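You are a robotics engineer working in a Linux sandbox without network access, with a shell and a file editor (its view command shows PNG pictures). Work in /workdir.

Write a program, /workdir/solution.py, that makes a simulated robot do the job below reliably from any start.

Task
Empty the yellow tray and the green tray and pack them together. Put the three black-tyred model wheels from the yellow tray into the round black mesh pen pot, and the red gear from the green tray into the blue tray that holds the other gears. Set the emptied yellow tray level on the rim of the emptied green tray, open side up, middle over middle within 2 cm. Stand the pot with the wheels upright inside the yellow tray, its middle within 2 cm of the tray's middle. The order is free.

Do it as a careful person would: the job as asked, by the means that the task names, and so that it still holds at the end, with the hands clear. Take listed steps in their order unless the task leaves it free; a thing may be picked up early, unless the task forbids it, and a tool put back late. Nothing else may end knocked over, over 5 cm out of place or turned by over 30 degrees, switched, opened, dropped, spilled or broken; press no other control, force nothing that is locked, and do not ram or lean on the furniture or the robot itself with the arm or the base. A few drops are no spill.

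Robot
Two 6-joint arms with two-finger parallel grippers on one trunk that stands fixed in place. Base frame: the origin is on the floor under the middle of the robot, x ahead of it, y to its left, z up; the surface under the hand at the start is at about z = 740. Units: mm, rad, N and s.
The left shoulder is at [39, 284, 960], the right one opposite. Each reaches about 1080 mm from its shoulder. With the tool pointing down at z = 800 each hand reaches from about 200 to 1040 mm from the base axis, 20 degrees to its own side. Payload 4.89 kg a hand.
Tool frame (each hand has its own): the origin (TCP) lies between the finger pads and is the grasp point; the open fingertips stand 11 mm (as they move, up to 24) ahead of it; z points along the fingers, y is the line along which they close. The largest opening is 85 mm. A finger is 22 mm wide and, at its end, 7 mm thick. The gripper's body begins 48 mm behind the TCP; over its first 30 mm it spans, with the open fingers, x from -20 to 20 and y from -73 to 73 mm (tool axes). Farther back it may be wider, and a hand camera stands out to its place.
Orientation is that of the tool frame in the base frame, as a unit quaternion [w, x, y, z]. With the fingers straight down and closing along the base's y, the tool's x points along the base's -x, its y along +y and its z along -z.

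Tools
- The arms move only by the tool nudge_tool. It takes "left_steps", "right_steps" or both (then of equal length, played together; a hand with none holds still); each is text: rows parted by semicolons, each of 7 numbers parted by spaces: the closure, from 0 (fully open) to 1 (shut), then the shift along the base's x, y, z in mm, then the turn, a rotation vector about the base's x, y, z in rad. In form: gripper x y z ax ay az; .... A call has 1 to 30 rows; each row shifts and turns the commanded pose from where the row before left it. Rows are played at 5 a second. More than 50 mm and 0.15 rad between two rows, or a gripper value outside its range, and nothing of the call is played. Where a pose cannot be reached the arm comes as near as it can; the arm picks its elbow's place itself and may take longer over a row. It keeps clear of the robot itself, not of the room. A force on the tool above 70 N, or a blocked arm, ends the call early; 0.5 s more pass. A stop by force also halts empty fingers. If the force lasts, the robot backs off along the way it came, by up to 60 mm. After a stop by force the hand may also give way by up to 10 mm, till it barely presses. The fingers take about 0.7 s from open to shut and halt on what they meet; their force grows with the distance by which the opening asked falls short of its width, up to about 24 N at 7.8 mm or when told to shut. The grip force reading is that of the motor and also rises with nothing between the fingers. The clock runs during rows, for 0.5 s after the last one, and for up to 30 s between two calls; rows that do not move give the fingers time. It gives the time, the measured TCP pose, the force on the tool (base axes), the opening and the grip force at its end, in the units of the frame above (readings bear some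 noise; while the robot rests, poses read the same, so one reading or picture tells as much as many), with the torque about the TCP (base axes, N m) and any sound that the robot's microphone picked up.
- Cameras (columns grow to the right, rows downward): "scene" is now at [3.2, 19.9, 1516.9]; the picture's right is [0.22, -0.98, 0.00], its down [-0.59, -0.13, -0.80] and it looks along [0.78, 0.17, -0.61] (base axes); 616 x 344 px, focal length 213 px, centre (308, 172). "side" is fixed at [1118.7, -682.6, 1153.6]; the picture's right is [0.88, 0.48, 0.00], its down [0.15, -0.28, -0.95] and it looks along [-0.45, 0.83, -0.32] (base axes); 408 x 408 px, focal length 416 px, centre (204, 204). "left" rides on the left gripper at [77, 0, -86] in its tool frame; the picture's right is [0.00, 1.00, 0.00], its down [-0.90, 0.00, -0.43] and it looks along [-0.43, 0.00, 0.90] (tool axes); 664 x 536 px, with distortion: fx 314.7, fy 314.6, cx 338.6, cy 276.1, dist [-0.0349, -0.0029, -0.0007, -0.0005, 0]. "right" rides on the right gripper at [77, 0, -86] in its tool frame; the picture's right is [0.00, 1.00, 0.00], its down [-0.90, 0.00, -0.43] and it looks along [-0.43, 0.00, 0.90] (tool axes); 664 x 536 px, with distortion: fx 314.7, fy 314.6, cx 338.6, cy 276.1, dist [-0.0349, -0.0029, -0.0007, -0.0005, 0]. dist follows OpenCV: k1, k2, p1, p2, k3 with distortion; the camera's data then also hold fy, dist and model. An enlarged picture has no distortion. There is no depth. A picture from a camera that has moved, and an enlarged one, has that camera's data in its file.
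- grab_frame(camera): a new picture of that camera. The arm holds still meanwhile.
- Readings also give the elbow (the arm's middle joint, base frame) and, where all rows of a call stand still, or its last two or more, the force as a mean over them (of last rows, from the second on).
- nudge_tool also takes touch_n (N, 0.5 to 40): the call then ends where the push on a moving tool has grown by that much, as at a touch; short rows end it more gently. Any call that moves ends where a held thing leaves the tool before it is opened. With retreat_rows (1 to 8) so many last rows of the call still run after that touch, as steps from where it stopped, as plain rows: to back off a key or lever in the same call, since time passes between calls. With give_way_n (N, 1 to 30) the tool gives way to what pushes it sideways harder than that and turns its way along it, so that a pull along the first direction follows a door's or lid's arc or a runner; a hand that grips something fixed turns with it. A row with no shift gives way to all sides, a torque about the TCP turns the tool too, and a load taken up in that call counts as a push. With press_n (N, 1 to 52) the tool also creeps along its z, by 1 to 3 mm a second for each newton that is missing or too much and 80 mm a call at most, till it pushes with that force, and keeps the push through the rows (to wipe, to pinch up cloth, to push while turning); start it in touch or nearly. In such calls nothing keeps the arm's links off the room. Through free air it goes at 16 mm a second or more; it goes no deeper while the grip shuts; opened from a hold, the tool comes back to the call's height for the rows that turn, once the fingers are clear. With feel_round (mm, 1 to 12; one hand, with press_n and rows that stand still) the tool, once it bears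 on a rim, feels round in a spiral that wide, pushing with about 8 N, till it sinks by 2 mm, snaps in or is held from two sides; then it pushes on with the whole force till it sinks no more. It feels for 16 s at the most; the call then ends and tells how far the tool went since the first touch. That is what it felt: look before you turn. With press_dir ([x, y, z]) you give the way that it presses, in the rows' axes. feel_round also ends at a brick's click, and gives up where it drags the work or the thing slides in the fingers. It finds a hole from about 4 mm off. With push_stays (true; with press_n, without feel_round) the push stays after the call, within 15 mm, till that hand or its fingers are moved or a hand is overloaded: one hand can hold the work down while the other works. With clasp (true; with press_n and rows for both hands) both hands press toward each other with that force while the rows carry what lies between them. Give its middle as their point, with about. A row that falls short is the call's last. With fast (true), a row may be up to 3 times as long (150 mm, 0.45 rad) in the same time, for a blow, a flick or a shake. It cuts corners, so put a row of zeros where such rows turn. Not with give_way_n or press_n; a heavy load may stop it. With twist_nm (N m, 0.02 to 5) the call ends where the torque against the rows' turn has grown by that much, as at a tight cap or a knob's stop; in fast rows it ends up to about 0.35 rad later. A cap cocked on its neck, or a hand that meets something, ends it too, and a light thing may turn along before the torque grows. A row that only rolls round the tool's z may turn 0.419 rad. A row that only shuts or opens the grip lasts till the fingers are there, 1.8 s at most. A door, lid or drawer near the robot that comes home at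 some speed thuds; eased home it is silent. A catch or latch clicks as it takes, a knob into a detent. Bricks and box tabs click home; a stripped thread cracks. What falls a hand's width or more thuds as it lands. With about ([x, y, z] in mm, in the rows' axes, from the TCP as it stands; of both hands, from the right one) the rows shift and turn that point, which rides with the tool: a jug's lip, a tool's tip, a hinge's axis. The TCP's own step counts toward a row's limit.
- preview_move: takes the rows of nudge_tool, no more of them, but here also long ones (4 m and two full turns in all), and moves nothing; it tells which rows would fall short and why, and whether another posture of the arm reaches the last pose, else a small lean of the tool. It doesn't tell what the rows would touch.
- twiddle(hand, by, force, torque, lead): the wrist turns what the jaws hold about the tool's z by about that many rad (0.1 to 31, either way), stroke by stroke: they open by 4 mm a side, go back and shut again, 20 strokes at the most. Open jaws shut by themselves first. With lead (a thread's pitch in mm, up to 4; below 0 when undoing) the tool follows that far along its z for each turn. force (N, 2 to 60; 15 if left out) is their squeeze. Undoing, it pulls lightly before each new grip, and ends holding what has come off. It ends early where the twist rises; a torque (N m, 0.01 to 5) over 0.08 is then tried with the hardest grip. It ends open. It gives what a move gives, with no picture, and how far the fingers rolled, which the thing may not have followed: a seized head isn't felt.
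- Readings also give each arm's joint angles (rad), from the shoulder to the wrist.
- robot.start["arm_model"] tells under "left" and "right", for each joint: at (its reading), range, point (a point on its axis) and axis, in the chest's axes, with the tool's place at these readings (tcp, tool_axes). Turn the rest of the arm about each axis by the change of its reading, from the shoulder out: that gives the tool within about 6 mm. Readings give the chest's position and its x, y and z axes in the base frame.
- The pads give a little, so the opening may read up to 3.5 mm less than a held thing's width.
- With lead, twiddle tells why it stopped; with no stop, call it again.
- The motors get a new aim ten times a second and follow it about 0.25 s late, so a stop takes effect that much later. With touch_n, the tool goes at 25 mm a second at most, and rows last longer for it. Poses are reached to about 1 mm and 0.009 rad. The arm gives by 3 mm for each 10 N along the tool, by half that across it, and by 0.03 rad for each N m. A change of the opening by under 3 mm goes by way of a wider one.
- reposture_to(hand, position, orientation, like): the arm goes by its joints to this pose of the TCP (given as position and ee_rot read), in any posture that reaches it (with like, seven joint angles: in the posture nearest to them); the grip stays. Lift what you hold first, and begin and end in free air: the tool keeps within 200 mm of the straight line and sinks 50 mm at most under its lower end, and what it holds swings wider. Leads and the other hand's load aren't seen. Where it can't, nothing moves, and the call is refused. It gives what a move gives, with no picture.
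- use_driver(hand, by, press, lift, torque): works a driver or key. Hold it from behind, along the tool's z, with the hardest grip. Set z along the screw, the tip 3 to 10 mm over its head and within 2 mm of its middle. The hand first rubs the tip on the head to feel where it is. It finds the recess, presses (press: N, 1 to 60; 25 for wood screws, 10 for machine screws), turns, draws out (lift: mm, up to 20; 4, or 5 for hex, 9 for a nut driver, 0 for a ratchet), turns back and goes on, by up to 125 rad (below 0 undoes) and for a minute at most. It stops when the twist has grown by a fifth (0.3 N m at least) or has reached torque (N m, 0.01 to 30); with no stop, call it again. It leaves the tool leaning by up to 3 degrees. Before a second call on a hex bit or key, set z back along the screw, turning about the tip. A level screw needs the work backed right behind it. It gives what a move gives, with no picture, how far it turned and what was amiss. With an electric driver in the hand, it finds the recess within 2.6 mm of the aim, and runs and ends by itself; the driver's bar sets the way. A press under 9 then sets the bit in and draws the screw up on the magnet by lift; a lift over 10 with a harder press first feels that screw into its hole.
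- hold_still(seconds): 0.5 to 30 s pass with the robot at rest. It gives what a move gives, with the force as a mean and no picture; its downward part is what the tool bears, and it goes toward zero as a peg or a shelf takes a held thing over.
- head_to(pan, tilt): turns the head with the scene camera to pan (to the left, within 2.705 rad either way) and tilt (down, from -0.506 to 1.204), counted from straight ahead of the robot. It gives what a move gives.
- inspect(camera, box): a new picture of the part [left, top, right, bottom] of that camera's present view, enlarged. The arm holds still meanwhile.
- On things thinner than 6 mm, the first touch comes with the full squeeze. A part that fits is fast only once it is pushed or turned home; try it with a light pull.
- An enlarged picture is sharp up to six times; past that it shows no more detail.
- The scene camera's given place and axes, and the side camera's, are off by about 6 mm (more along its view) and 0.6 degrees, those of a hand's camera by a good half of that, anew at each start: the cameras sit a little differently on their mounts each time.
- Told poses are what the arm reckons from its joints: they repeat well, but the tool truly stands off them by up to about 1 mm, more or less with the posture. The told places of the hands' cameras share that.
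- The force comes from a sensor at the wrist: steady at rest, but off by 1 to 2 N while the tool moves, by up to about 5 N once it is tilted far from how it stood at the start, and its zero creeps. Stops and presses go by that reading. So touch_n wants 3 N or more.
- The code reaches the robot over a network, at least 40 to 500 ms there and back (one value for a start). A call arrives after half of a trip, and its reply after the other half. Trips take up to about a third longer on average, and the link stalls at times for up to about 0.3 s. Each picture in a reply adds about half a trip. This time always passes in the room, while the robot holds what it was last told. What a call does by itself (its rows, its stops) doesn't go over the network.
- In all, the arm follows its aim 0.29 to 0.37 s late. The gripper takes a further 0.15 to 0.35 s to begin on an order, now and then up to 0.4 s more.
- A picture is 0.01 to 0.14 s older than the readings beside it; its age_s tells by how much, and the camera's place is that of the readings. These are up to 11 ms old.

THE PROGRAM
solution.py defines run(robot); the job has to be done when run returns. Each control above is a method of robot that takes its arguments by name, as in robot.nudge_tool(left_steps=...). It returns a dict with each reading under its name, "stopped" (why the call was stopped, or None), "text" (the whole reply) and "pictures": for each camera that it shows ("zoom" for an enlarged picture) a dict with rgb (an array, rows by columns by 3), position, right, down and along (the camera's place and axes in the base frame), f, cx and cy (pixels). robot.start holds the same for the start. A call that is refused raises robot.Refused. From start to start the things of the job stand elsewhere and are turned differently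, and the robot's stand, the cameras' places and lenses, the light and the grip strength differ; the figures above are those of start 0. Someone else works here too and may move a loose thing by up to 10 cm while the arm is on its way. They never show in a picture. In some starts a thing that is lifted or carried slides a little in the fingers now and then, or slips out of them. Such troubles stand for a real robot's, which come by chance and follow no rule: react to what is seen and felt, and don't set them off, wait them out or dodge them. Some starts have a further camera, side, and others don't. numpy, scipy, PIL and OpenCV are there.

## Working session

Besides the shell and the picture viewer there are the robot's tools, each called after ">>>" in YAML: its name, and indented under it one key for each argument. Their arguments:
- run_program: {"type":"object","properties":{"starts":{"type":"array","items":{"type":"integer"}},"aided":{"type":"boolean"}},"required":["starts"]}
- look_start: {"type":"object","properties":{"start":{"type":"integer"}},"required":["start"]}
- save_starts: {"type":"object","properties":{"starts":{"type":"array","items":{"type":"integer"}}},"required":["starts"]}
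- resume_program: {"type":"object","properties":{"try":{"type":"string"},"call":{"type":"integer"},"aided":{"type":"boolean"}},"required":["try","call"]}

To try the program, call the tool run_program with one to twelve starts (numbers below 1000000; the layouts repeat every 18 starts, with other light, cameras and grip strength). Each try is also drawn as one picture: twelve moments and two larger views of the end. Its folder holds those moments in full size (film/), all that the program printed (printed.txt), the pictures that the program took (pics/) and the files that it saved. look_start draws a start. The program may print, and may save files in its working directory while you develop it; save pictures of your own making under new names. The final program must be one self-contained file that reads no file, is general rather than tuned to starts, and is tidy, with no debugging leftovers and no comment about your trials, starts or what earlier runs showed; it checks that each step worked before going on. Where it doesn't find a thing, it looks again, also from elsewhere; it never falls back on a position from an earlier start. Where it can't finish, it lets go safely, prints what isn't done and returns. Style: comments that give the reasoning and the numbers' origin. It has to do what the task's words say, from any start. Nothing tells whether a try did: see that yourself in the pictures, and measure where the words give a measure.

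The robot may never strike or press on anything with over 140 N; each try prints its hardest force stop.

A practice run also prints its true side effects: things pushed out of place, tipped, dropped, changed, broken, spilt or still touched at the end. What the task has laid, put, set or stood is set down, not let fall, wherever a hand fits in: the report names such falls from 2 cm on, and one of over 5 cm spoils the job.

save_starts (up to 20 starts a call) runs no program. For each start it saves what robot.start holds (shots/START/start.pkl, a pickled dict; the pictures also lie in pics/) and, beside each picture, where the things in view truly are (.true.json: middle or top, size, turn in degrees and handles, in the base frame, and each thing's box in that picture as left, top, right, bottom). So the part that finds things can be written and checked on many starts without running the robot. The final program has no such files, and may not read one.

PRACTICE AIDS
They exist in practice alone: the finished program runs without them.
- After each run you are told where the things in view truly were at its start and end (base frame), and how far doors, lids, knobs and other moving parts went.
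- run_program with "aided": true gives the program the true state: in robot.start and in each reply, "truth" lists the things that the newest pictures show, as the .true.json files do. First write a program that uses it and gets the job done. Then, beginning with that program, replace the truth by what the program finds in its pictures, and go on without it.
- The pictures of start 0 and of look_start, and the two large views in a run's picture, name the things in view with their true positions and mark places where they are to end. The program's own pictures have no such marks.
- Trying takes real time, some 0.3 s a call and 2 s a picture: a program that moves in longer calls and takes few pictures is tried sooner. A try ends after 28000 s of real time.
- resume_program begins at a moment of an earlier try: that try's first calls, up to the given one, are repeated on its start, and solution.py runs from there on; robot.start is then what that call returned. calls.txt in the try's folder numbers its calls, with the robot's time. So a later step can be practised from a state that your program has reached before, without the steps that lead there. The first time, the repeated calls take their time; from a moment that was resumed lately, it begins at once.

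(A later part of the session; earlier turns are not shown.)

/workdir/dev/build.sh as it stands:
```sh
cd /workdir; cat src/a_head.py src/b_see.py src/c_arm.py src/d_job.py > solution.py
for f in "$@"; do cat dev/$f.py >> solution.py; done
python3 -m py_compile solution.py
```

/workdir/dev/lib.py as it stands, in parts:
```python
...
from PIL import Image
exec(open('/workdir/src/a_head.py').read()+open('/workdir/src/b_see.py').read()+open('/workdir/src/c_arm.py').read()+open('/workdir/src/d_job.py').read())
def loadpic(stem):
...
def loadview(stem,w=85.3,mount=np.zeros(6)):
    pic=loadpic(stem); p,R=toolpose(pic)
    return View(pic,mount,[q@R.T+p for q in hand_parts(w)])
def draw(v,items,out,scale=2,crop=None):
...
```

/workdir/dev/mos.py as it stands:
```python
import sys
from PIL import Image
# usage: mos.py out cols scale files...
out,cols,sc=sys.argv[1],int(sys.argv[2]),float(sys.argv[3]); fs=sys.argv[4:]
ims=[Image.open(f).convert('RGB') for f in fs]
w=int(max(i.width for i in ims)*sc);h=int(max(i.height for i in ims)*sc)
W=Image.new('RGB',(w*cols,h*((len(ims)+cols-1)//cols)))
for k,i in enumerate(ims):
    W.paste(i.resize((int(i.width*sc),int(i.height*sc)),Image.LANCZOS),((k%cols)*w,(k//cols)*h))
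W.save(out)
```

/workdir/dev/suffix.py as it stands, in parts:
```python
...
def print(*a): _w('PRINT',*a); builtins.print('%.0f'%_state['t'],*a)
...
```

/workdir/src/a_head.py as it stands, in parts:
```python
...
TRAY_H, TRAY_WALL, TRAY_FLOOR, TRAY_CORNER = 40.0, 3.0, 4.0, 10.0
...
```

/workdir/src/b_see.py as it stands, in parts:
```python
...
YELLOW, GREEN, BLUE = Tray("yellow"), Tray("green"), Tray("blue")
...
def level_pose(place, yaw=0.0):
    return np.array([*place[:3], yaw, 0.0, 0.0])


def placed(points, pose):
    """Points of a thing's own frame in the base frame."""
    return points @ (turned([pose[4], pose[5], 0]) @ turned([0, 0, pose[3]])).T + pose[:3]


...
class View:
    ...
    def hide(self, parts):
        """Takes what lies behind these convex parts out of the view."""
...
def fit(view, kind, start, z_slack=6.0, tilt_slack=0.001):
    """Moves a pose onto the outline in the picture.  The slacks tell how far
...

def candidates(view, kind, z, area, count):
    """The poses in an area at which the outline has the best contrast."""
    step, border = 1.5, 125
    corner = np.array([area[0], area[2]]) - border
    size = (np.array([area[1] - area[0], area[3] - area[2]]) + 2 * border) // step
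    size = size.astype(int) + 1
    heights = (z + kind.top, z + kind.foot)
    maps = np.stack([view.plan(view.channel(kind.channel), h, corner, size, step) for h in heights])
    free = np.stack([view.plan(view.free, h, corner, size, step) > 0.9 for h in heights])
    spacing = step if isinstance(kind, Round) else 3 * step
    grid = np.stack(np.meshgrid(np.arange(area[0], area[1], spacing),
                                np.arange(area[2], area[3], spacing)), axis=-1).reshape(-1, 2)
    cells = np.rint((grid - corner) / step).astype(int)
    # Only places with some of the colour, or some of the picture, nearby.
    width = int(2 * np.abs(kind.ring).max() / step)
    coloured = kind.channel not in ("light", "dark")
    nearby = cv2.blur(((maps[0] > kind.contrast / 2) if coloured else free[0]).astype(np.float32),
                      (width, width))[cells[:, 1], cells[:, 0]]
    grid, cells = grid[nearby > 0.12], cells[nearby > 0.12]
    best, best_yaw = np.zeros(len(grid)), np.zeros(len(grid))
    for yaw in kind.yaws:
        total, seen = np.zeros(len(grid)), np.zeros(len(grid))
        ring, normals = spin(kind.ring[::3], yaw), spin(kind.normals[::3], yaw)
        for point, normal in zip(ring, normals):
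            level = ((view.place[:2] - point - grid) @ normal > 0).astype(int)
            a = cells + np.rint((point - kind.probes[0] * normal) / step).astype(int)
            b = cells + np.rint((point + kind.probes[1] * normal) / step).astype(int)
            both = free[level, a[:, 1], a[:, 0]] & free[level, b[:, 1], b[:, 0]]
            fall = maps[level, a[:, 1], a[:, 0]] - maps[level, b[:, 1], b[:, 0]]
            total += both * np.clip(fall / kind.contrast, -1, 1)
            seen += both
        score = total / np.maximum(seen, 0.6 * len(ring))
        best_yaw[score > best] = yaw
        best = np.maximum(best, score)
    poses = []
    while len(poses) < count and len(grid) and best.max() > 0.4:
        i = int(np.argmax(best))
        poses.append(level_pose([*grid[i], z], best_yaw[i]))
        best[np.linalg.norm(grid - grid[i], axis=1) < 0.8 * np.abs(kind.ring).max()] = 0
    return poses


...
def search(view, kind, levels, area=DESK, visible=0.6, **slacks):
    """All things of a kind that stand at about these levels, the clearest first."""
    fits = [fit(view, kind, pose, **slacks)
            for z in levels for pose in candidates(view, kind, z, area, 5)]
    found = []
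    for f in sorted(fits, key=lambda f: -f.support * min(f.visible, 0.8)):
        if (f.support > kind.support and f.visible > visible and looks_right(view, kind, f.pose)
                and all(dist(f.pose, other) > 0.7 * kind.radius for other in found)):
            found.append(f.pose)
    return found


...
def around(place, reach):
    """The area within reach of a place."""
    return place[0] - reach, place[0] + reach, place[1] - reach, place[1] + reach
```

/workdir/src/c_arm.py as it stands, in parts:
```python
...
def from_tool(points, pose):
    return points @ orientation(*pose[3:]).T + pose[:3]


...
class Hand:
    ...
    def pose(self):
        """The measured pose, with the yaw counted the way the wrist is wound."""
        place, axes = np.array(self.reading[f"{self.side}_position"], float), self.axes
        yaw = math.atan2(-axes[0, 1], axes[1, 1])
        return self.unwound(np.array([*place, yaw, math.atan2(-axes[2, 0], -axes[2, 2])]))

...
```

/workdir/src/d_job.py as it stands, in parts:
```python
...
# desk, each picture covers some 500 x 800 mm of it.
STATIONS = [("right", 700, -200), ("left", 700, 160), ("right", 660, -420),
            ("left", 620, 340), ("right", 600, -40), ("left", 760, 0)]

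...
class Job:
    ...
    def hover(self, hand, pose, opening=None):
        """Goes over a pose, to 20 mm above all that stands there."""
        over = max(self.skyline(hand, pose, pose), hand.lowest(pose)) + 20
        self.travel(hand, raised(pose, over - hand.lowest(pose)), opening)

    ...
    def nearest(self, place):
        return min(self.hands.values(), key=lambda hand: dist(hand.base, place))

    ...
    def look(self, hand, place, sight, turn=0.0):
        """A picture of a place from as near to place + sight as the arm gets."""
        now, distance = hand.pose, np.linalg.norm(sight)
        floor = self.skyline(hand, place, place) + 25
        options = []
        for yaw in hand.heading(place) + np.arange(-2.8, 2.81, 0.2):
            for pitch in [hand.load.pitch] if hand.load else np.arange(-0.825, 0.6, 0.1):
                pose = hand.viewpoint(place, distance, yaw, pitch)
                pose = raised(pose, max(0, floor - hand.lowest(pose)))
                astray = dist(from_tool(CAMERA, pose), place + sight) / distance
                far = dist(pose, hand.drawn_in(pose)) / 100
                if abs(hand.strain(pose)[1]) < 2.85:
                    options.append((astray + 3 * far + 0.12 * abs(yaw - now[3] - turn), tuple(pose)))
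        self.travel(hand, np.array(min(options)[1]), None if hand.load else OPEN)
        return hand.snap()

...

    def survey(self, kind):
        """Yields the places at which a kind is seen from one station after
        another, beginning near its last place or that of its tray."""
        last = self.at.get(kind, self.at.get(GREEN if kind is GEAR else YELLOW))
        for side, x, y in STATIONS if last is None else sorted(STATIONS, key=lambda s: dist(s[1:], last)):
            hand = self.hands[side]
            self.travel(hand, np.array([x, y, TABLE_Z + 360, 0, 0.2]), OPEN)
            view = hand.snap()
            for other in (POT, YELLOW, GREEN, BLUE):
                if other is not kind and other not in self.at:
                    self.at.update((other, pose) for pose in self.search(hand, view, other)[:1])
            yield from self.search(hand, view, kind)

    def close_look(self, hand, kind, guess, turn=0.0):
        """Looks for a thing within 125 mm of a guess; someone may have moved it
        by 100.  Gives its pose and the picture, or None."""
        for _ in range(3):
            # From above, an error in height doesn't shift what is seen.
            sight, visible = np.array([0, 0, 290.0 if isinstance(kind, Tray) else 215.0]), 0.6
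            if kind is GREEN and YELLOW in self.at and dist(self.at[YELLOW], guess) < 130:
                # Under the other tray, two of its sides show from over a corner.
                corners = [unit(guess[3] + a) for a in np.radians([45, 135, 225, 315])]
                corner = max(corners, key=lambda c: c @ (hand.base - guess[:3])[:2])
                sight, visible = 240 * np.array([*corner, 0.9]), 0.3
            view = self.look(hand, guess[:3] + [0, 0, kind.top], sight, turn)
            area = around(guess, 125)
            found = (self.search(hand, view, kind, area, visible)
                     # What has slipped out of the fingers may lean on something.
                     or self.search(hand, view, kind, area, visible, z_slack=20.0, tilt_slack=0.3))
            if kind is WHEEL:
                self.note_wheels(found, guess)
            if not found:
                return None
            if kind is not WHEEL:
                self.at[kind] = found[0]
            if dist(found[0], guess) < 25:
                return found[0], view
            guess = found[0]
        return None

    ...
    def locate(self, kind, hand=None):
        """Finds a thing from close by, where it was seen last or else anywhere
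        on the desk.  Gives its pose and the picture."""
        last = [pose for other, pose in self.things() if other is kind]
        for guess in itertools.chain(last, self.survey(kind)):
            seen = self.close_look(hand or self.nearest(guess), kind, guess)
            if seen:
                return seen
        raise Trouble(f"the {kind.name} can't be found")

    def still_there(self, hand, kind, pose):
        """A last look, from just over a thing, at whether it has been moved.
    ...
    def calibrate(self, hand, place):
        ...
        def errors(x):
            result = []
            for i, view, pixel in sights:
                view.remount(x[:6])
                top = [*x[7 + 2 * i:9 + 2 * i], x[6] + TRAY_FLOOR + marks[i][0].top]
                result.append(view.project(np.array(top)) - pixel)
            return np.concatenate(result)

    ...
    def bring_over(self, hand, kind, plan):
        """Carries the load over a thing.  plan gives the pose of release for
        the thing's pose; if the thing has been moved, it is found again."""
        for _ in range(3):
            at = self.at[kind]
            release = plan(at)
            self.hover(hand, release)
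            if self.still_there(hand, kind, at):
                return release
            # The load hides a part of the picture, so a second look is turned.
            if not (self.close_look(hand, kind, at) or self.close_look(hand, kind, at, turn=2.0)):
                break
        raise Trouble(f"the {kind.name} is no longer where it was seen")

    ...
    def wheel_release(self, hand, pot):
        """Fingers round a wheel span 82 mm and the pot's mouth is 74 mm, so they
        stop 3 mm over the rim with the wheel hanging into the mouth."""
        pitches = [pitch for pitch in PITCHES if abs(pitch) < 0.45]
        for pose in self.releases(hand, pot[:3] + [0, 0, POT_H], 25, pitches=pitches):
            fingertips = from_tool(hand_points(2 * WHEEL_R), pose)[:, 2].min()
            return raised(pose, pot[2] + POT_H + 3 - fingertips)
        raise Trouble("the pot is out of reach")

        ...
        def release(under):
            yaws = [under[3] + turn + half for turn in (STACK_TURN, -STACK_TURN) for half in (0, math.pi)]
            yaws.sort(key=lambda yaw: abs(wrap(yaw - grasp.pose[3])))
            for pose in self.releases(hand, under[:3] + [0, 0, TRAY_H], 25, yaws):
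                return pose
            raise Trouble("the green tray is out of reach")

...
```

```bash
cd /workdir && grep -v '  mv' runs/010_start0/log.txt | cut -c1-200 | head -80; ls runs/010_start0/pics | grep png | tr '\n' ' '
```

```text
[3 #1]   TRUE [('model ', (714.0, -10.0, 755.0), 0, 0), ('model ', (766.0, -70.0, 755.0), 0, 0), ('model ', (766.0, 50.0, 755.0), 0, 0), ('pen po', (802.0, -217.0, 789.0), 0, 0), ('spare ', (740.0, 25
[10 #4]   TRUE [('gears ', (968.0, 105.0, 760.0), -45.0, 0), ('thirty', (988.0, 42.0, 747.0), 0, 0)]
[10 #5] close_look ('right', 'yellow tray', [739.31, -6.04, 740.0, 1.57, 0.0, 0.0]) cpu 0.6
[25 #13] calibrate ('right', None, [-2.95, 1.92, 2.46], [0.01, -0.01, -0.03], 738.34) cpu 1.0
[34 #16] close_look ('left', 'yellow tray', [738.04, -10.79, 740.0, 1.57, 0.0, 0.0]) cpu 0.7
[52 #24] close_look ('left', 'red gear', [738.3, 250.71, 744.0, 0.0, 0.0, 0.0]) cpu 0.1
[67 #32] calibrate ('left', None, [-0.48, 4.6, -4.72], [0.08, -0.0, -0.2], 738.28) cpu 1.2
[71 #34] close_look ('left', 'blue tray', [969.85, 104.17, 738.28, 2.35, 0.0, 0.0]) cpu 0.6
[74 #36] close_look ('left', 'red gear', [741.1, 250.11, 742.28, 0.0, 0.0, 0.0]) cpu 0.1
[74 #36] best_grasp ([741.1, 250.11, 766.65, -0.05, -0.0], 58.0, 6.0) cpu 0.1
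[81 #38]   still? red gear [-1.03, -0.08, 0.42, -0.0, 0.0, 0.0] 0.76 1.0
[90 #42] gear_release [1012.72, 79.77, 773.15, -0.19, 0.5] cpu 0.2
[94 #43]   TRUE [('thirty', (1021.0, 78.0, 811.0), 0, 28)]
[94 #44]   still? blue tray [-0.58, 0.54, 0.38, 0.01, 0.0, 0.0] 1.0 0.44
[98 #45]   TRUE [('thirty', (1021.0, 78.0, 758.0), 0, 29)]
[100 #46]   TRUE [('thirty', (1021.0, 78.0, 757.0), 0, 28)]
[101 #47]   TRUE [('thirty', (1021.0, 78.0, 758.0), 0, 28)]
[103 #48]   TRUE [('thirty', (1022.0, 79.0, 747.0), 0, 0)]
[110 #51] close_look ('left', 'blue tray', [969.88, 104.02, 738.28, 2.35, 0.0, 0.0]) cpu 0.7
[113 #53] close_look ('left', 'red gear', [1023.34, 78.87, 742.28, -0.0, 0.0, 0.0]) cpu 0.6
[122 #56] close_look ('right', 'pot', [802.27, -216.3, 738.34, 0.0, 0.0, 0.0]) cpu 0.3
[122 #56] wheels_in 0 cpu 0.0
[125 #58] close_look ('right', 'yellow tray', [740.31, -9.78, 738.34, 1.57, 0.0, 0.0]) cpu 0.6
[125 #58] note_wheels [[766.54, -69.18, 742.34], [766.88, 51.2, 742.34], [714.51, -8.8, 742.34]] cpu 0.0
[125 #58] best_grasp ([714.51, -8.8, 770.16, 0.37, -0.0], 68.0, 6.0) cpu 0.1
[129 #60]   still? wheel [-0.06, -0.39, -0.09, -0.0, 0.0, -0.0] 1.0 1.0
[135 #62]   TRUE [('model ', (714.0, -9.0, 755.0), 0, 0)]
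[139 #63]   TRUE [('model ', (801.0, -216.0, 869.0), 0, 1)]
[139 #64]   still? pot [-0.31, -0.71, 0.33, -0.0, -0.0, -0.0] 0.62 0.51
[142 #65]   TRUE [('model ', (802.0, -218.0, 843.0), 0, 0)]
[143 #66]   TRUE [('model ', (802.0, -219.0, 755.0), 0, 0)]
[146 #69] close_look ('right', 'pot', [802.24, -215.91, 738.34, -0.0, 0.0, 0.0]) cpu 0.2
[146 #69] wheels_in 1 cpu 0.1
[149 #71] close_look ('right', 'yellow tray', [740.25, -9.36, 738.34, 1.57, 0.0, 0.0]) cpu 0.6
[149 #71] note_wheels [[766.34, -68.98, 742.34], [766.82, 51.38, 742.34]] cpu 0.0
[149 #71] best_grasp ([761.66, -63.78, 770.16, -0.84, -0.0], 62.0, 1.32) cpu 0.8
[156 #73]   still? wheel [-0.23, 0.2, 0.3, -0.0, -0.0, -0.0] 1.0 1.0
[162 #75]   TRUE [('model ', (766.0, 51.0, 755.0), 0, 0), ('model ', (767.0, -68.0, 755.0), 0, 0), ('wheels', (741.0, -9.0, 760.0), -90.0, 0)]
[165 #76]   TRUE [('model ', (803.0, -216.0, 868.0), 0, 0)]
[165 #77]   still? pot [1.08, -2.97, 0.19, -0.0, 0.0, -0.0] 0.88 0.44
[168 #78]   TRUE [('model ', (803.0, -216.0, 843.0), 0, 0)]
[169 #79]   TRUE [('model ', (797.0, -215.0, 777.0), 0, 0), ('model ', (802.0, -217.0, 755.0), 0, 0), ('pen po', (802.0, -215.0, 789.0), 0, 0)]
[172 #82] close_look ('right', 'pot', [802.76, -214.31, 738.34, -0.0, 0.0, 0.0]) cpu 0.2
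[172 #82] wheels_in 2 cpu 0.0
[175 #84] close_look ('right', 'yellow tray', [740.74, -8.57, 738.34, 1.57, 0.0, 0.0]) cpu 0.6
[175 #84] note_wheels [[767.27, 52.52, 742.34]] cpu 0.0
[175 #84] best_grasp ([762.58, 47.32, 770.16, 0.84, -0.0], 60.0, 0.66) cpu 0.8
[181 #86]   still? wheel [-0.79, -0.16, 0.05, 0.0, 0.0, -0.0] 1.0 1.0
[190 #89]   TRUE [('model ', (802.0, -215.0, 868.0), 0, 0)]
[190 #90]   still? pot [1.2, 2.79, 0.09, 0.0, 0.0, 0.0] 0.72 0.44
[193 #91]   TRUE [('model ', (802.0, -215.0, 843.0), 0, 0)]
[195 #92]   TRUE [('model ', (802.0, -219.0, 799.0), 0, 0)]
[199 #95] close_look ('right', 'pot', [801.98, -214.85, 738.34, -0.0, 0.0, 0.0]) cpu 0.2
[199 #95] wheels_in 3 cpu 0.1
[202 #97] close_look ('right', 'yellow tray', [740.84, -8.49, 738.34, 1.57, 0.0, 0.0]) cpu 0.5
[202 #97] note_wheels [] cpu 0.0
[210 #100] close_look ('left', 'yellow tray', [741.53, -8.97, 738.28, 1.58, 0.0, 0.0]) cpu 0.6
[214 #102] close_look ('left', 'green tray', [741.23, 249.86, 738.28, 1.57, 0.0, 0.0]) cpu 0.3
[214 #102] best_grasp ([678.03, -9.28, 775.42, -1.57, -0.0], 24, 5.77) cpu 0.0
[219 #104]   still? yellow tray [0.01, 0.33, 0.71, 0.0, 0.0, -0.0] 1.0 0.61
[224 #106]   TRUE [('wheels', (742.0, -9.0, 760.0), -90.0, 0)]
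[227 #107]   TRUE [('wheels', (742.0, 250.0, 820.0), -75.0, 0)]
[227 #108]   still? green tray [0.0, 0.0, 0.0, 0.0, 0.0, 0.0] 0.0 0.01
[230 #109]   TRUE [('wheels', (741.0, 250.0, 800.0), -75.0, 0)]
[236 #114] close_look ('left', 'yellow tray', [743.0, 249.61, 778.28, 1.83, 0.0, 0.0]) cpu 0.5
[239 #116] close_look ('left', 'green tray', None) cpu 0.2
[261 #129] PRINT Looking again: the green tray can't be found.
[267 #132] close_look ('left', 'yellow tray', [742.65, 249.75, 778.28, 1.83, 0.0, 0.0]) cpu 0.6
[271 #134] close_look ('left', 'green tray', None) cpu 0.2
[292 #147] PRINT Looking again: the green tray can't be found.
[298 #150] close_look ('left', 'yellow tray', [742.55, 250.17, 778.28, 1.83, 0.0, 0.0]) cpu 0.6
[302 #152] close_look ('left', 'green tray', None) cpu 0.2
[324 #165] PRINT Looking again: the green tray can't be found.
[330 #168] close_look ('left', 'yellow tray', [742.42, 249.94, 778.28, 1.83, 0.0, 0.0]) cpu 0.6
[334 #170] close_look ('left', 'green tray', None) cpu 0.2
[356 #183] PRINT Looking again: the green tray can't be found.
[362 #186] close_look ('left', 'yellow tray', [742.3, 249.85, 778.28, 1.83, 0.0, 0.0]) cpu 0.7
[366 #188] close_look ('left', 'green tray', None) cpu 0.2
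[388 #201] PRINT Looking again: the green tray can't be found.
[394 #204] close_look ('left', 'yellow tray', [742.76, 249.89, 778.28, 1.83, 0.0, 0.0]) cpu 0.6
000_left.png 000_right.png 000_scene.png 000_side.png 003_right.png 006_right.png 008_right.png 011_right.png 013_right.png 016_right.png 020_left.png 024_right.png 028_left.png 030_left.png 033_left.png 035_left.png 038_left.png 040_left.png 043_left.png 045_left.png 048_left.png 056_left.png 065_left.png 067_left.png 071_right.png 074_right.png 076_right.png 081_right.png 087_right.png 090_right.png 092_right.png 097_right.png 103_right.png 105_right.png 108_right.png 113_right.png 118_right.png 121_right.png 124_left.png 127_left.png 129_left.png 134_left.png 140_left.png 142_left.png 145_left.png 147_left.png 149_left.png 153_right.png 155_right.png 157_right.png 161_left.png 163_left.png 165_left.png 167_left.png 169_left.png 173_right.png 175_right.png 177_right.png 180_left.png 183_left.png 185_left.png 187_left.png 189_left.png 193_right.png 195_right.png 197_right.png 200_left.png 202_left.png 205_left.png 207_left.png 209_left.png 212_right.png 214_right.png 217_right.png 220_left.png 222_left.png 224_left.png 226_left.png 229_left.png 232_right.png 234_right.png 236_right.png 239_left.png 242_left.png 244_left.png 246_left.png 248_left.png 251_right.png 253_right.png 256_right.png 259_left.png 261_left.png 263_left.png 265_left.png 267_left.png 271_right.png 273_right.png 275_right.png 
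```

```bash
cd /workdir && python3 dev/mos.py dev/m.png 3 0.8 runs/010_start0/pics/{024_right,056_left,097_right,118_right,134_left,142_left}.png
```

```text
(no output)
```

View /workdir/dev/m.png

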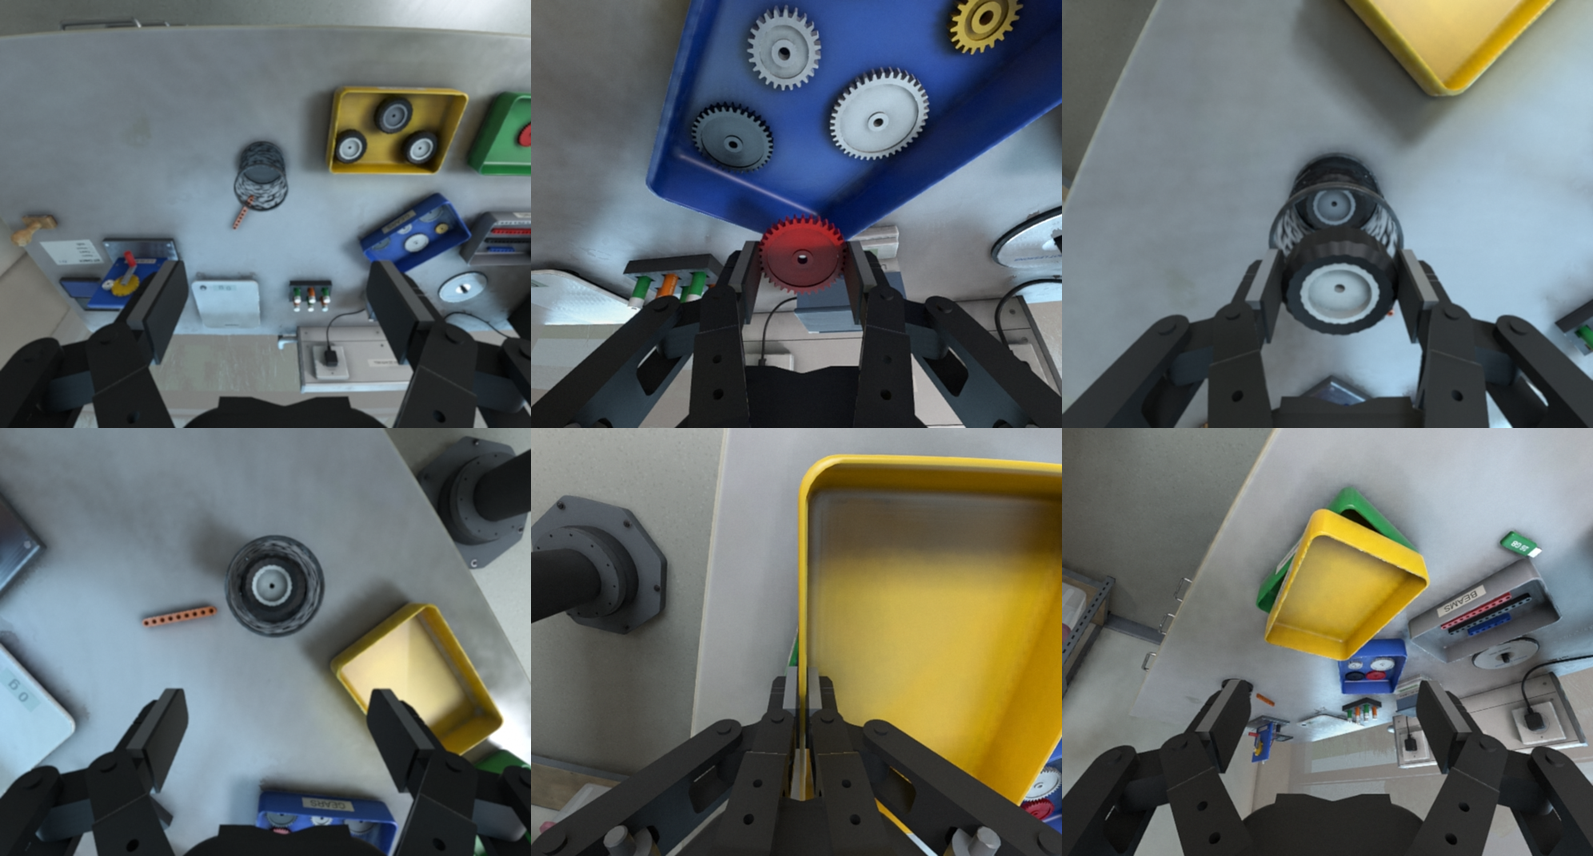

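```bash
cd /workdir && cat > dev/ed.py <<'EOF'
def sub(f,a,b):
    f='/workdir/src/'+{'a':'a_head','b':'b_see','c':'c_arm','d':'d_job'}[f]+'.py'
    s=open(f).read(); assert s.count(a)==1,(f,a,s.count(a)); open(f,'w').write(s.replace(a,b))
def between(f,a,b,new):
    f='/workdir/src/'+{'a':'a_head','b':'b_see','c':'c_arm','d':'d_job'}[f]+'.py'
    s=open(f).read(); assert s.count(a)==1,(a,s.count(a)); i=s.index(a); j=s.index(b,i) if b else len(s); open(f,'w').write(s[:i]+new+s[j:])
EOF
python3 - <<'EOF'
exec(open('dev/ed.py').read())
sub('d',"np.arange(-0.825, 0.6, 0.1)","np.arange(-0.825, 0.9, 0.1)")
sub('d',"sight, visible = 240 * np.array([*corner, 0.9]), 0.3","sight, visible = np.array([*(280 * corner), 160]), 0.3")
between('d','    def survey(self, kind):','            hand = self.hands[side]','''    def survey(self, kind, first):
        """Yields the places at which a kind is seen from one station after
        another, beginning with the stations of the first hand."""
        for side, x, y in sorted(STATIONS, key=lambda station: station[0] != first.side):
''')
sub('d','''        for guess in itertools.chain(last, self.survey(kind)):''','''        first = hand or (self.nearest(last[0]) if last else self.right)
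        for guess in itertools.chain(last, self.survey(kind, first)):''')
sub('d','''STATIONS = [("right", 700, -200), ("left", 700, 160), ("right", 660, -420),
            ("left", 620, 340), ("right", 600, -40), ("left", 760, 0)]''','''STATIONS = [("right", 700, -200), ("right", 660, -420), ("right", 600, -40),
            ("left", 700, 160), ("left", 620, 340), ("left", 760, 0)]''')
sub('d','''                top = [*x[7 + 2 * i:9 + 2 * i], x[6] + TRAY_FLOOR + marks[i][0].top]''','''                # A rounded edge shows about 1.2 mm below the top.
                top = [*x[7 + 2 * i:9 + 2 * i], x[6] + TRAY_FLOOR + marks[i][0].top - 1.2]''')
sub('d','''            self.hover(hand, release)
            if self.still_there(hand, kind, at):
                return release
''','''            # A load held by its side would hide the thing, so for the last
            # look the hand itself goes over the middle.
            aside = np.array([0, hand.load.foot[1], 0])
            self.hover(hand, np.array([*from_tool(aside, release), *release[3:]]))
            if self.still_there(hand, kind, at):
                if abs(aside[1]) > 10:
                    self.hover(hand, release)
                return release
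''')
sub('d',"stop 3 mm over the rim","stop 4 mm over the rim")
sub('d',"POT_H + 3 - fingertips","POT_H + 4 - fingertips")
EOF
cat > dev/edge.py <<'EOF'
_init=Job.__init__
def _i(s,r): _init(s,r); s.bumps=3
Job.__init__=_i
EOF
sh dev/build.sh suffix edge
```

```text
(no output)
```

>>> run_program:
  starts: [0]
  aided: true

```text
start 0: the program ran to its end; ended at 458 s after 236 calls; force stops 0; side effects: none; picture: runs/011_start0/film.png
truly, at the start (base frame, mm): model wheel middle [766.0, 50.0, 755.0], turned -52.0 degrees; pen pot middle [802.0, -217.0, 789.0], turned -161.0 degrees; model wheel middle [714.0, -10.0, 755.0], turned -58.0 degrees; model wheel middle [766.0, -70.0, 755.0], turned -62.0 degrees; thirty-six-tooth gear middle [740.0, 250.0, 747.0], turned -90.0 degrees; gears tray top [968.0, 105.0, 743.0], turned -45.0 degrees; wheels tray middle [740.0, -10.0, 760.0], turned -90.0 degrees; spare gears tray middle [740.0, 250.0, 760.0], turned -90.0 degrees; wheels tray top [740.0, -10.0, 743.0], turned -90.0 degrees; nine-hole beam middle [910.0, -260.0, 745.0], turned -28.0 degrees
truly, at the end (base frame, mm): model wheel middle [796.0, -222.0, 799.0], turned -53.0 degrees; pen pot middle [801.0, -216.0, 789.0], turned -161.0 degrees; model wheel middle [803.0, -216.0, 755.0], turned -64.0 degrees; model wheel middle [799.0, -211.0, 777.0], turned -64.0 degrees; thirty-six-tooth gear middle [1018.0, 77.0, 747.0], turned -93.0 degrees; gears tray top [968.0, 105.0, 743.0], turned -45.0 degrees; wheels tray middle [742.0, 251.0, 800.0], turned -75.0 degrees; spare gears tray middle [740.0, 250.0, 760.0], turned -90.0 degrees; wheels tray top [742.0, 251.0, 783.0], turned -75.0 degrees
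truly, parts that move: charger lid turns from 0 (shut) to 110 (open) degrees: -0 at the start, -0 to -0 on the way, -0 at the end; generator crank turns from 0 (shut) to 360 (open) degrees: -0 at the start, -0 to -0 on the way, -0 at the end; kitchen scale tare button slides from 0 (shut) to 2 (open) mm: -0 at the start, -0 to -0 on the way, -0 at the end; top drawer slides from 0 (shut) to 380 (open) mm: 0 at the start, 0 to 0 on the way, 0 at the end; main mouse second button slides from 0 (shut) to 1 (open) mm: -0 at the start, -0 to -0 on the way, -0 at the end; main mouse wheel turns from 0 (shut) to 360 (open) degrees: -0 at the start, -0 to -0 on the way, -0 at the end; main mouse main button slides from 0 (shut) to 1 (open) mm: -0 at the start, -0 to -0 on the way, -0 at the end
251 Looking again: the green tray can't be found.
285 Looking again: the green tray can't be found.
318 Looking again: the green tray can't be found.
352 Looking again: the green tray can't be found.
386 Looking again: the green tray can't be found.
419 Looking again: the green tray can't be found.
453 Looking again: the green tray can't be found.
458 Not done: the yellow tray is not level and centred on the green one; the pot is not upright and centred in the yellow tray.
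```

```bash
cd /workdir; grep -v '  mv' runs/011_start0/log.txt | cut -c1-170 | awk '/wheels_in 0/,/PRINT/' | grep -v 'note_wh\|close_look (.right' | head -44; grep -n 'grab' runs/011_start0/calls.txt | sed -n '33,42p'; ls runs/011_start0/pics | grep 'left.png' | tr '\n' ' ' | cut -c1-400
```

```text
[110 #52] wheels_in 0 cpu 0.0
[113 #54] best_grasp ([714.68, -8.95, 771.25, 0.31, -0.0], 68.0, 23.99) cpu 0.1
[116 #56]   still? wheel [-0.36, -0.29, -0.97, -0.0, -0.0, 0.0] 1.0 1.0
[122 #58]   TRUE [('model ', (713.0, -8.0, 755.0), 0, 0), ('model ', (766.0, -69.0, 755.0), 0, 0), ('model ', (766.0, 51.0, 755.0), 0, 0), ('wheels', (740.0, -9.0, 760.0)
[126 #59]   TRUE [('model ', (800.0, -217.0, 867.0), 0, 0)]
[126 #60]   still? pot [0.11, -0.34, -0.02, -0.0, -0.0, -0.0] 0.53 0.5
[128 #61]   TRUE [('model ', (801.0, -215.0, 844.0), 0, 0)]
[130 #62]   TRUE [('model ', (801.0, -215.0, 755.0), 0, 0)]
[134 #65] wheels_in 1 cpu 0.1
[137 #67] best_grasp ([755.9, -57.37, 771.25, -0.84, -0.0], 68.0, 19.27) cpu 0.9
[144 #69]   still? wheel [-0.07, 0.35, -0.66, 0.0, 0.0, 0.0] 1.0 1.0
[150 #71]   TRUE [('model ', (767.0, -68.0, 755.0), 0, 0)]
[153 #72]   TRUE [('model ', (802.0, -216.0, 869.0), 0, 1)]
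[153 #73]   still? pot [2.1, -2.45, 0.08, -0.0, 0.0, 0.0] 0.81 0.36
[155 #74]   TRUE [('model ', (803.0, -216.0, 846.0), 0, 0)]
[157 #75]   TRUE [('model ', (798.0, -212.0, 777.0), 0, 0), ('model ', (802.0, -217.0, 755.0), 0, 0), ('pen po', (801.0, -216.0, 789.0), 0, 0)]
[160 #78] wheels_in 2 cpu 0.0
[163 #80] best_grasp ([757.15, 40.72, 771.25, 0.84, -0.0], 68.0, 17.37) cpu 0.9
[168 #82]   still? wheel [-0.68, 0.28, -0.68, 0.0, -0.0, 0.0] 1.0 1.0
[174 #84]   TRUE [('wheels', (740.0, -8.0, 760.0), -90.0, 0)]
[178 #85]   TRUE [('model ', (802.0, -216.0, 869.0), 0, 0)]
[178 #86]   still? pot [1.65, 3.22, 0.08, 0.0, -0.0, 0.0] 0.96 0.36
[181 #87]   TRUE [('model ', (801.0, -216.0, 844.0), 0, 0)]
[182 #88]   TRUE [('model ', (796.0, -222.0, 799.0), 0, 0), ('model ', (799.0, -211.0, 777.0), 0, 0), ('model ', (803.0, -216.0, 755.0), 0, 0)]
[186 #91] wheels_in 3 cpu 0.1
[198 #96] close_look ('left', 'yellow tray', [741.11, -8.79, 739.65, 1.58, 0.0, 0.0]) cpu 0.7
[201 #98] close_look ('left', 'green tray', [741.29, 249.93, 739.65, 1.57, 0.0, 0.0]) cpu 0.4
[201 #98] best_grasp ([677.62, -9.06, 776.79, -1.57, -0.0], 24, 23.77) cpu 0.0
[206 #100]   still? yellow tray [-0.08, 0.32, -1.31, -0.0, 0.0, 0.0] 1.0 0.63
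[211 #102]   TRUE [('wheels', (741.0, -9.0, 760.0), -90.0, 0)]
[214 #103]   TRUE [('wheels', (803.0, 265.0, 820.0), -75.0, 0)]
[214 #104]   still? green tray [0.34, -1.93, -0.0, 0.0, -0.0, -0.0] 0.97 0.29
[216 #105]   TRUE [('wheels', (741.0, 250.0, 820.0), -75.0, 0)]
[219 #106]   TRUE [('wheels', (742.0, 251.0, 800.0), -75.0, 0)]
[225 #111] close_look ('left', 'yellow tray', [742.97, 250.36, 779.65, 1.83, 0.0, 0.0]) cpu 0.7
[229 #113] close_look ('left', 'green tray', None) cpu 0.3
[251 #126] PRINT Looking again: the green tray can't be found.
93:93 188.7 s grab_frame
96:96 197.8 s grab_frame
98:98 201.0 s grab_frame
100:100 205.9 s grab_frame
104:104 214.3 s grab_frame
111:111 225.1 s grab_frame
113:113 229.0 s grab_frame
115:115 232.2 s grab_frame
117:117 234.7 s grab_frame
119:119 238.1 s grab_frame
000_left.png 020_left.png 022_left.png 025_left.png 027_left.png 030_left.png 032_left.png 035_left.png 037_left.png 040_left.png 043_left.png 051_left.png 060_left.png 062_left.png 119_left.png 122_left.png 124_left.png 129_left.png 136_left.png 139_left.png 141_left.png 143_left.png 145_left.png 157_left.png 159_left.png 161_left.png 163_left.png 166_left.png 177_left.png 179_left.png 181_left.p
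```

```bash
cd /workdir && cat > /tmp/t.py <<'EOF'
exec(open('/workdir/dev/lib.py').read())
m=np.r_[-0.48, 4.6, -4.72,np.radians([0.08, -0.0, -0.2])]
v=loadview('runs/011_start0/pics/139_left',mount=m)
for n in ('139','141'):
    v=loadview(f'runs/011_start0/pics/{n}_left',mount=m); print(v.place)
    y=level_pose([742.97, 250.36, 779.65],1.83); g=level_pose([741.29, 249.93, 739.65],1.57)
    print(fit(v,YELLOW,y))
    v.hide([placed(YELLOW.hull,y)])
    print(fit(v,GREEN,g)); print(candidates(v,GREEN,739.6,around(g,125),5))
    draw(v,[(GREEN,g)],f'/tmp/{n}.png',2,(130,20,530,380))
EOF
python3 /tmp/t.py; python3 dev/mos.py dev/m.png 2 1 /tmp/139.png /tmp/141.png
```

```text
[561.758676 456.618424 959.744436]
Found(pose=array([ 7.41834590e+02,  2.52868802e+02,  7.79714543e+02,  1.83182052e+00,
       -2.86543463e-05,  2.22243178e-05]), support=0.9916666666666667, visible=1.0)
Found(pose=array([7.40984275e+02, 2.49226427e+02, 7.38683800e+02, 1.57066974e+00,
       8.73506329e-06, 2.97132539e-06]), support=0.9183673469387755, visible=0.4083333333333333)
[]
[ 608.39674  158.30878 1175.14198]
Found(pose=array([7.44116238e+02, 2.51403110e+02, 7.74419614e+02, 1.82663666e+00,
       3.23630480e-06, 8.19501293e-06]), support=0.9, visible=1.0)
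Found(pose=array([7.43376748e+02, 2.49830682e+02, 7.39663490e+02, 1.56406323e+00,
       8.41779350e-09, 4.05216750e-08]), support=1.0, visible=0.10833333333333334)
[]
```

View /workdir/dev/m.png

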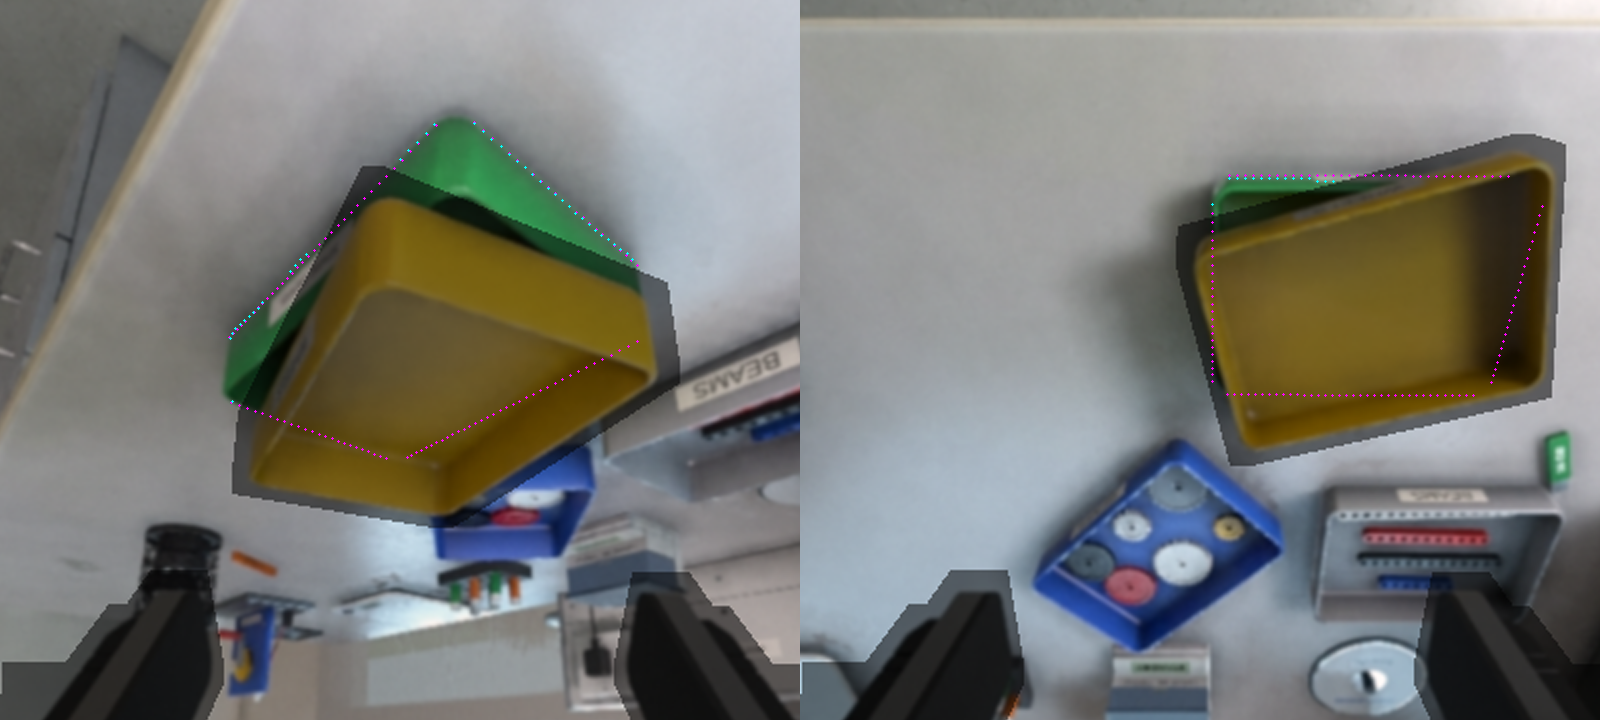

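```bash
cd /workdir && python3 - <<'EOF'
exec(open('dev/ed.py').read())
sub('b','''def candidates(view, kind, z, area, count):
    """The poses in an area at which the outline has the best contrast."""''','''def candidates(view, kind, z, area, visible):
    """The five poses in an area at which the outline has the best contrast."""''')
sub('b',"((maps[0] > kind.contrast / 2) if coloured","((maps.max(axis=0) > kind.contrast / 2) if coloured")
sub('b',"np.maximum(seen, 0.6 * len(ring))","np.maximum(seen, visible * len(ring))")
sub('b',"len(poses) < count and","len(poses) < 5 and")
sub('b',"candidates(view, kind, z, area, 5)","candidates(view, kind, z, area, visible)")
EOF
cat > /tmp/t.py <<'EOF'
exec(open('/workdir/dev/lib.py').read())
m=np.r_[-0.48, 4.6, -4.72,np.radians([0.08, -0.0, -0.2])]
v=loadview(f'runs/011_start0/pics/139_left',mount=m); print(v.place)
y=level_pose([742.97, 250.36, 779.65],1.83); g=level_pose([741.29, 249.93, 739.65],1.57)
v.hide([placed(YELLOW.hull,y)])
for c in candidates(v,GREEN,739.6,around(g,125),0.3): f=fit(v,GREEN,c); print(c.round(2),f.pose.round(2),f[1:])
print(search(v,GREEN,[739.6],around(g,125),0.3))
EOF
python3 /tmp/t.py; sed -n '104,112p' runs/011_start0/calls.txt | cut -c1-100; grep calibrate runs/011_start0/log.txt
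```

```text
[561.758676 456.618424 959.744436]
[746.79 250.93 739.6    1.54   0.     0.  ] [741.05 249.21 738.63   1.57   0.     0.  ] (0.9183673469387755, 0.4083333333333333)
[751.29 165.43 739.6    1.82   0.     0.  ] [746.75 163.87 739.59   1.94  -0.    -0.  ] (0.38095238095238093, 0.35)
[array([7.41047483e+02, 2.49205862e+02, 7.38631618e+02, 1.57105437e+00,
       8.18091074e-06, 2.71299402e-06])]
104 214.3 s grab_frame
105 216.4 s nudge_tool
106 218.9 s nudge_tool
107 220.0 s nudge_tool
108 221.4 s nudge_tool
109 222.8 s nudge_tool
110 225.0 s nudge_tool
111 225.1 s grab_frame
112 228.9 s nudge_tool
[25 #13] calibrate ('right', None, [-3.1, 1.88, 2.84], [0.02, 0.01, -0.02], 739.44) cpu 1.0
[55 #28] calibrate ('left', None, [-0.23, 4.29, -4.04], [0.05, -0.06, -0.13], 739.65) cpu 1.2
```

```bash
cd /workdir && sh dev/build.sh suffix
```

```text
(no output)
```

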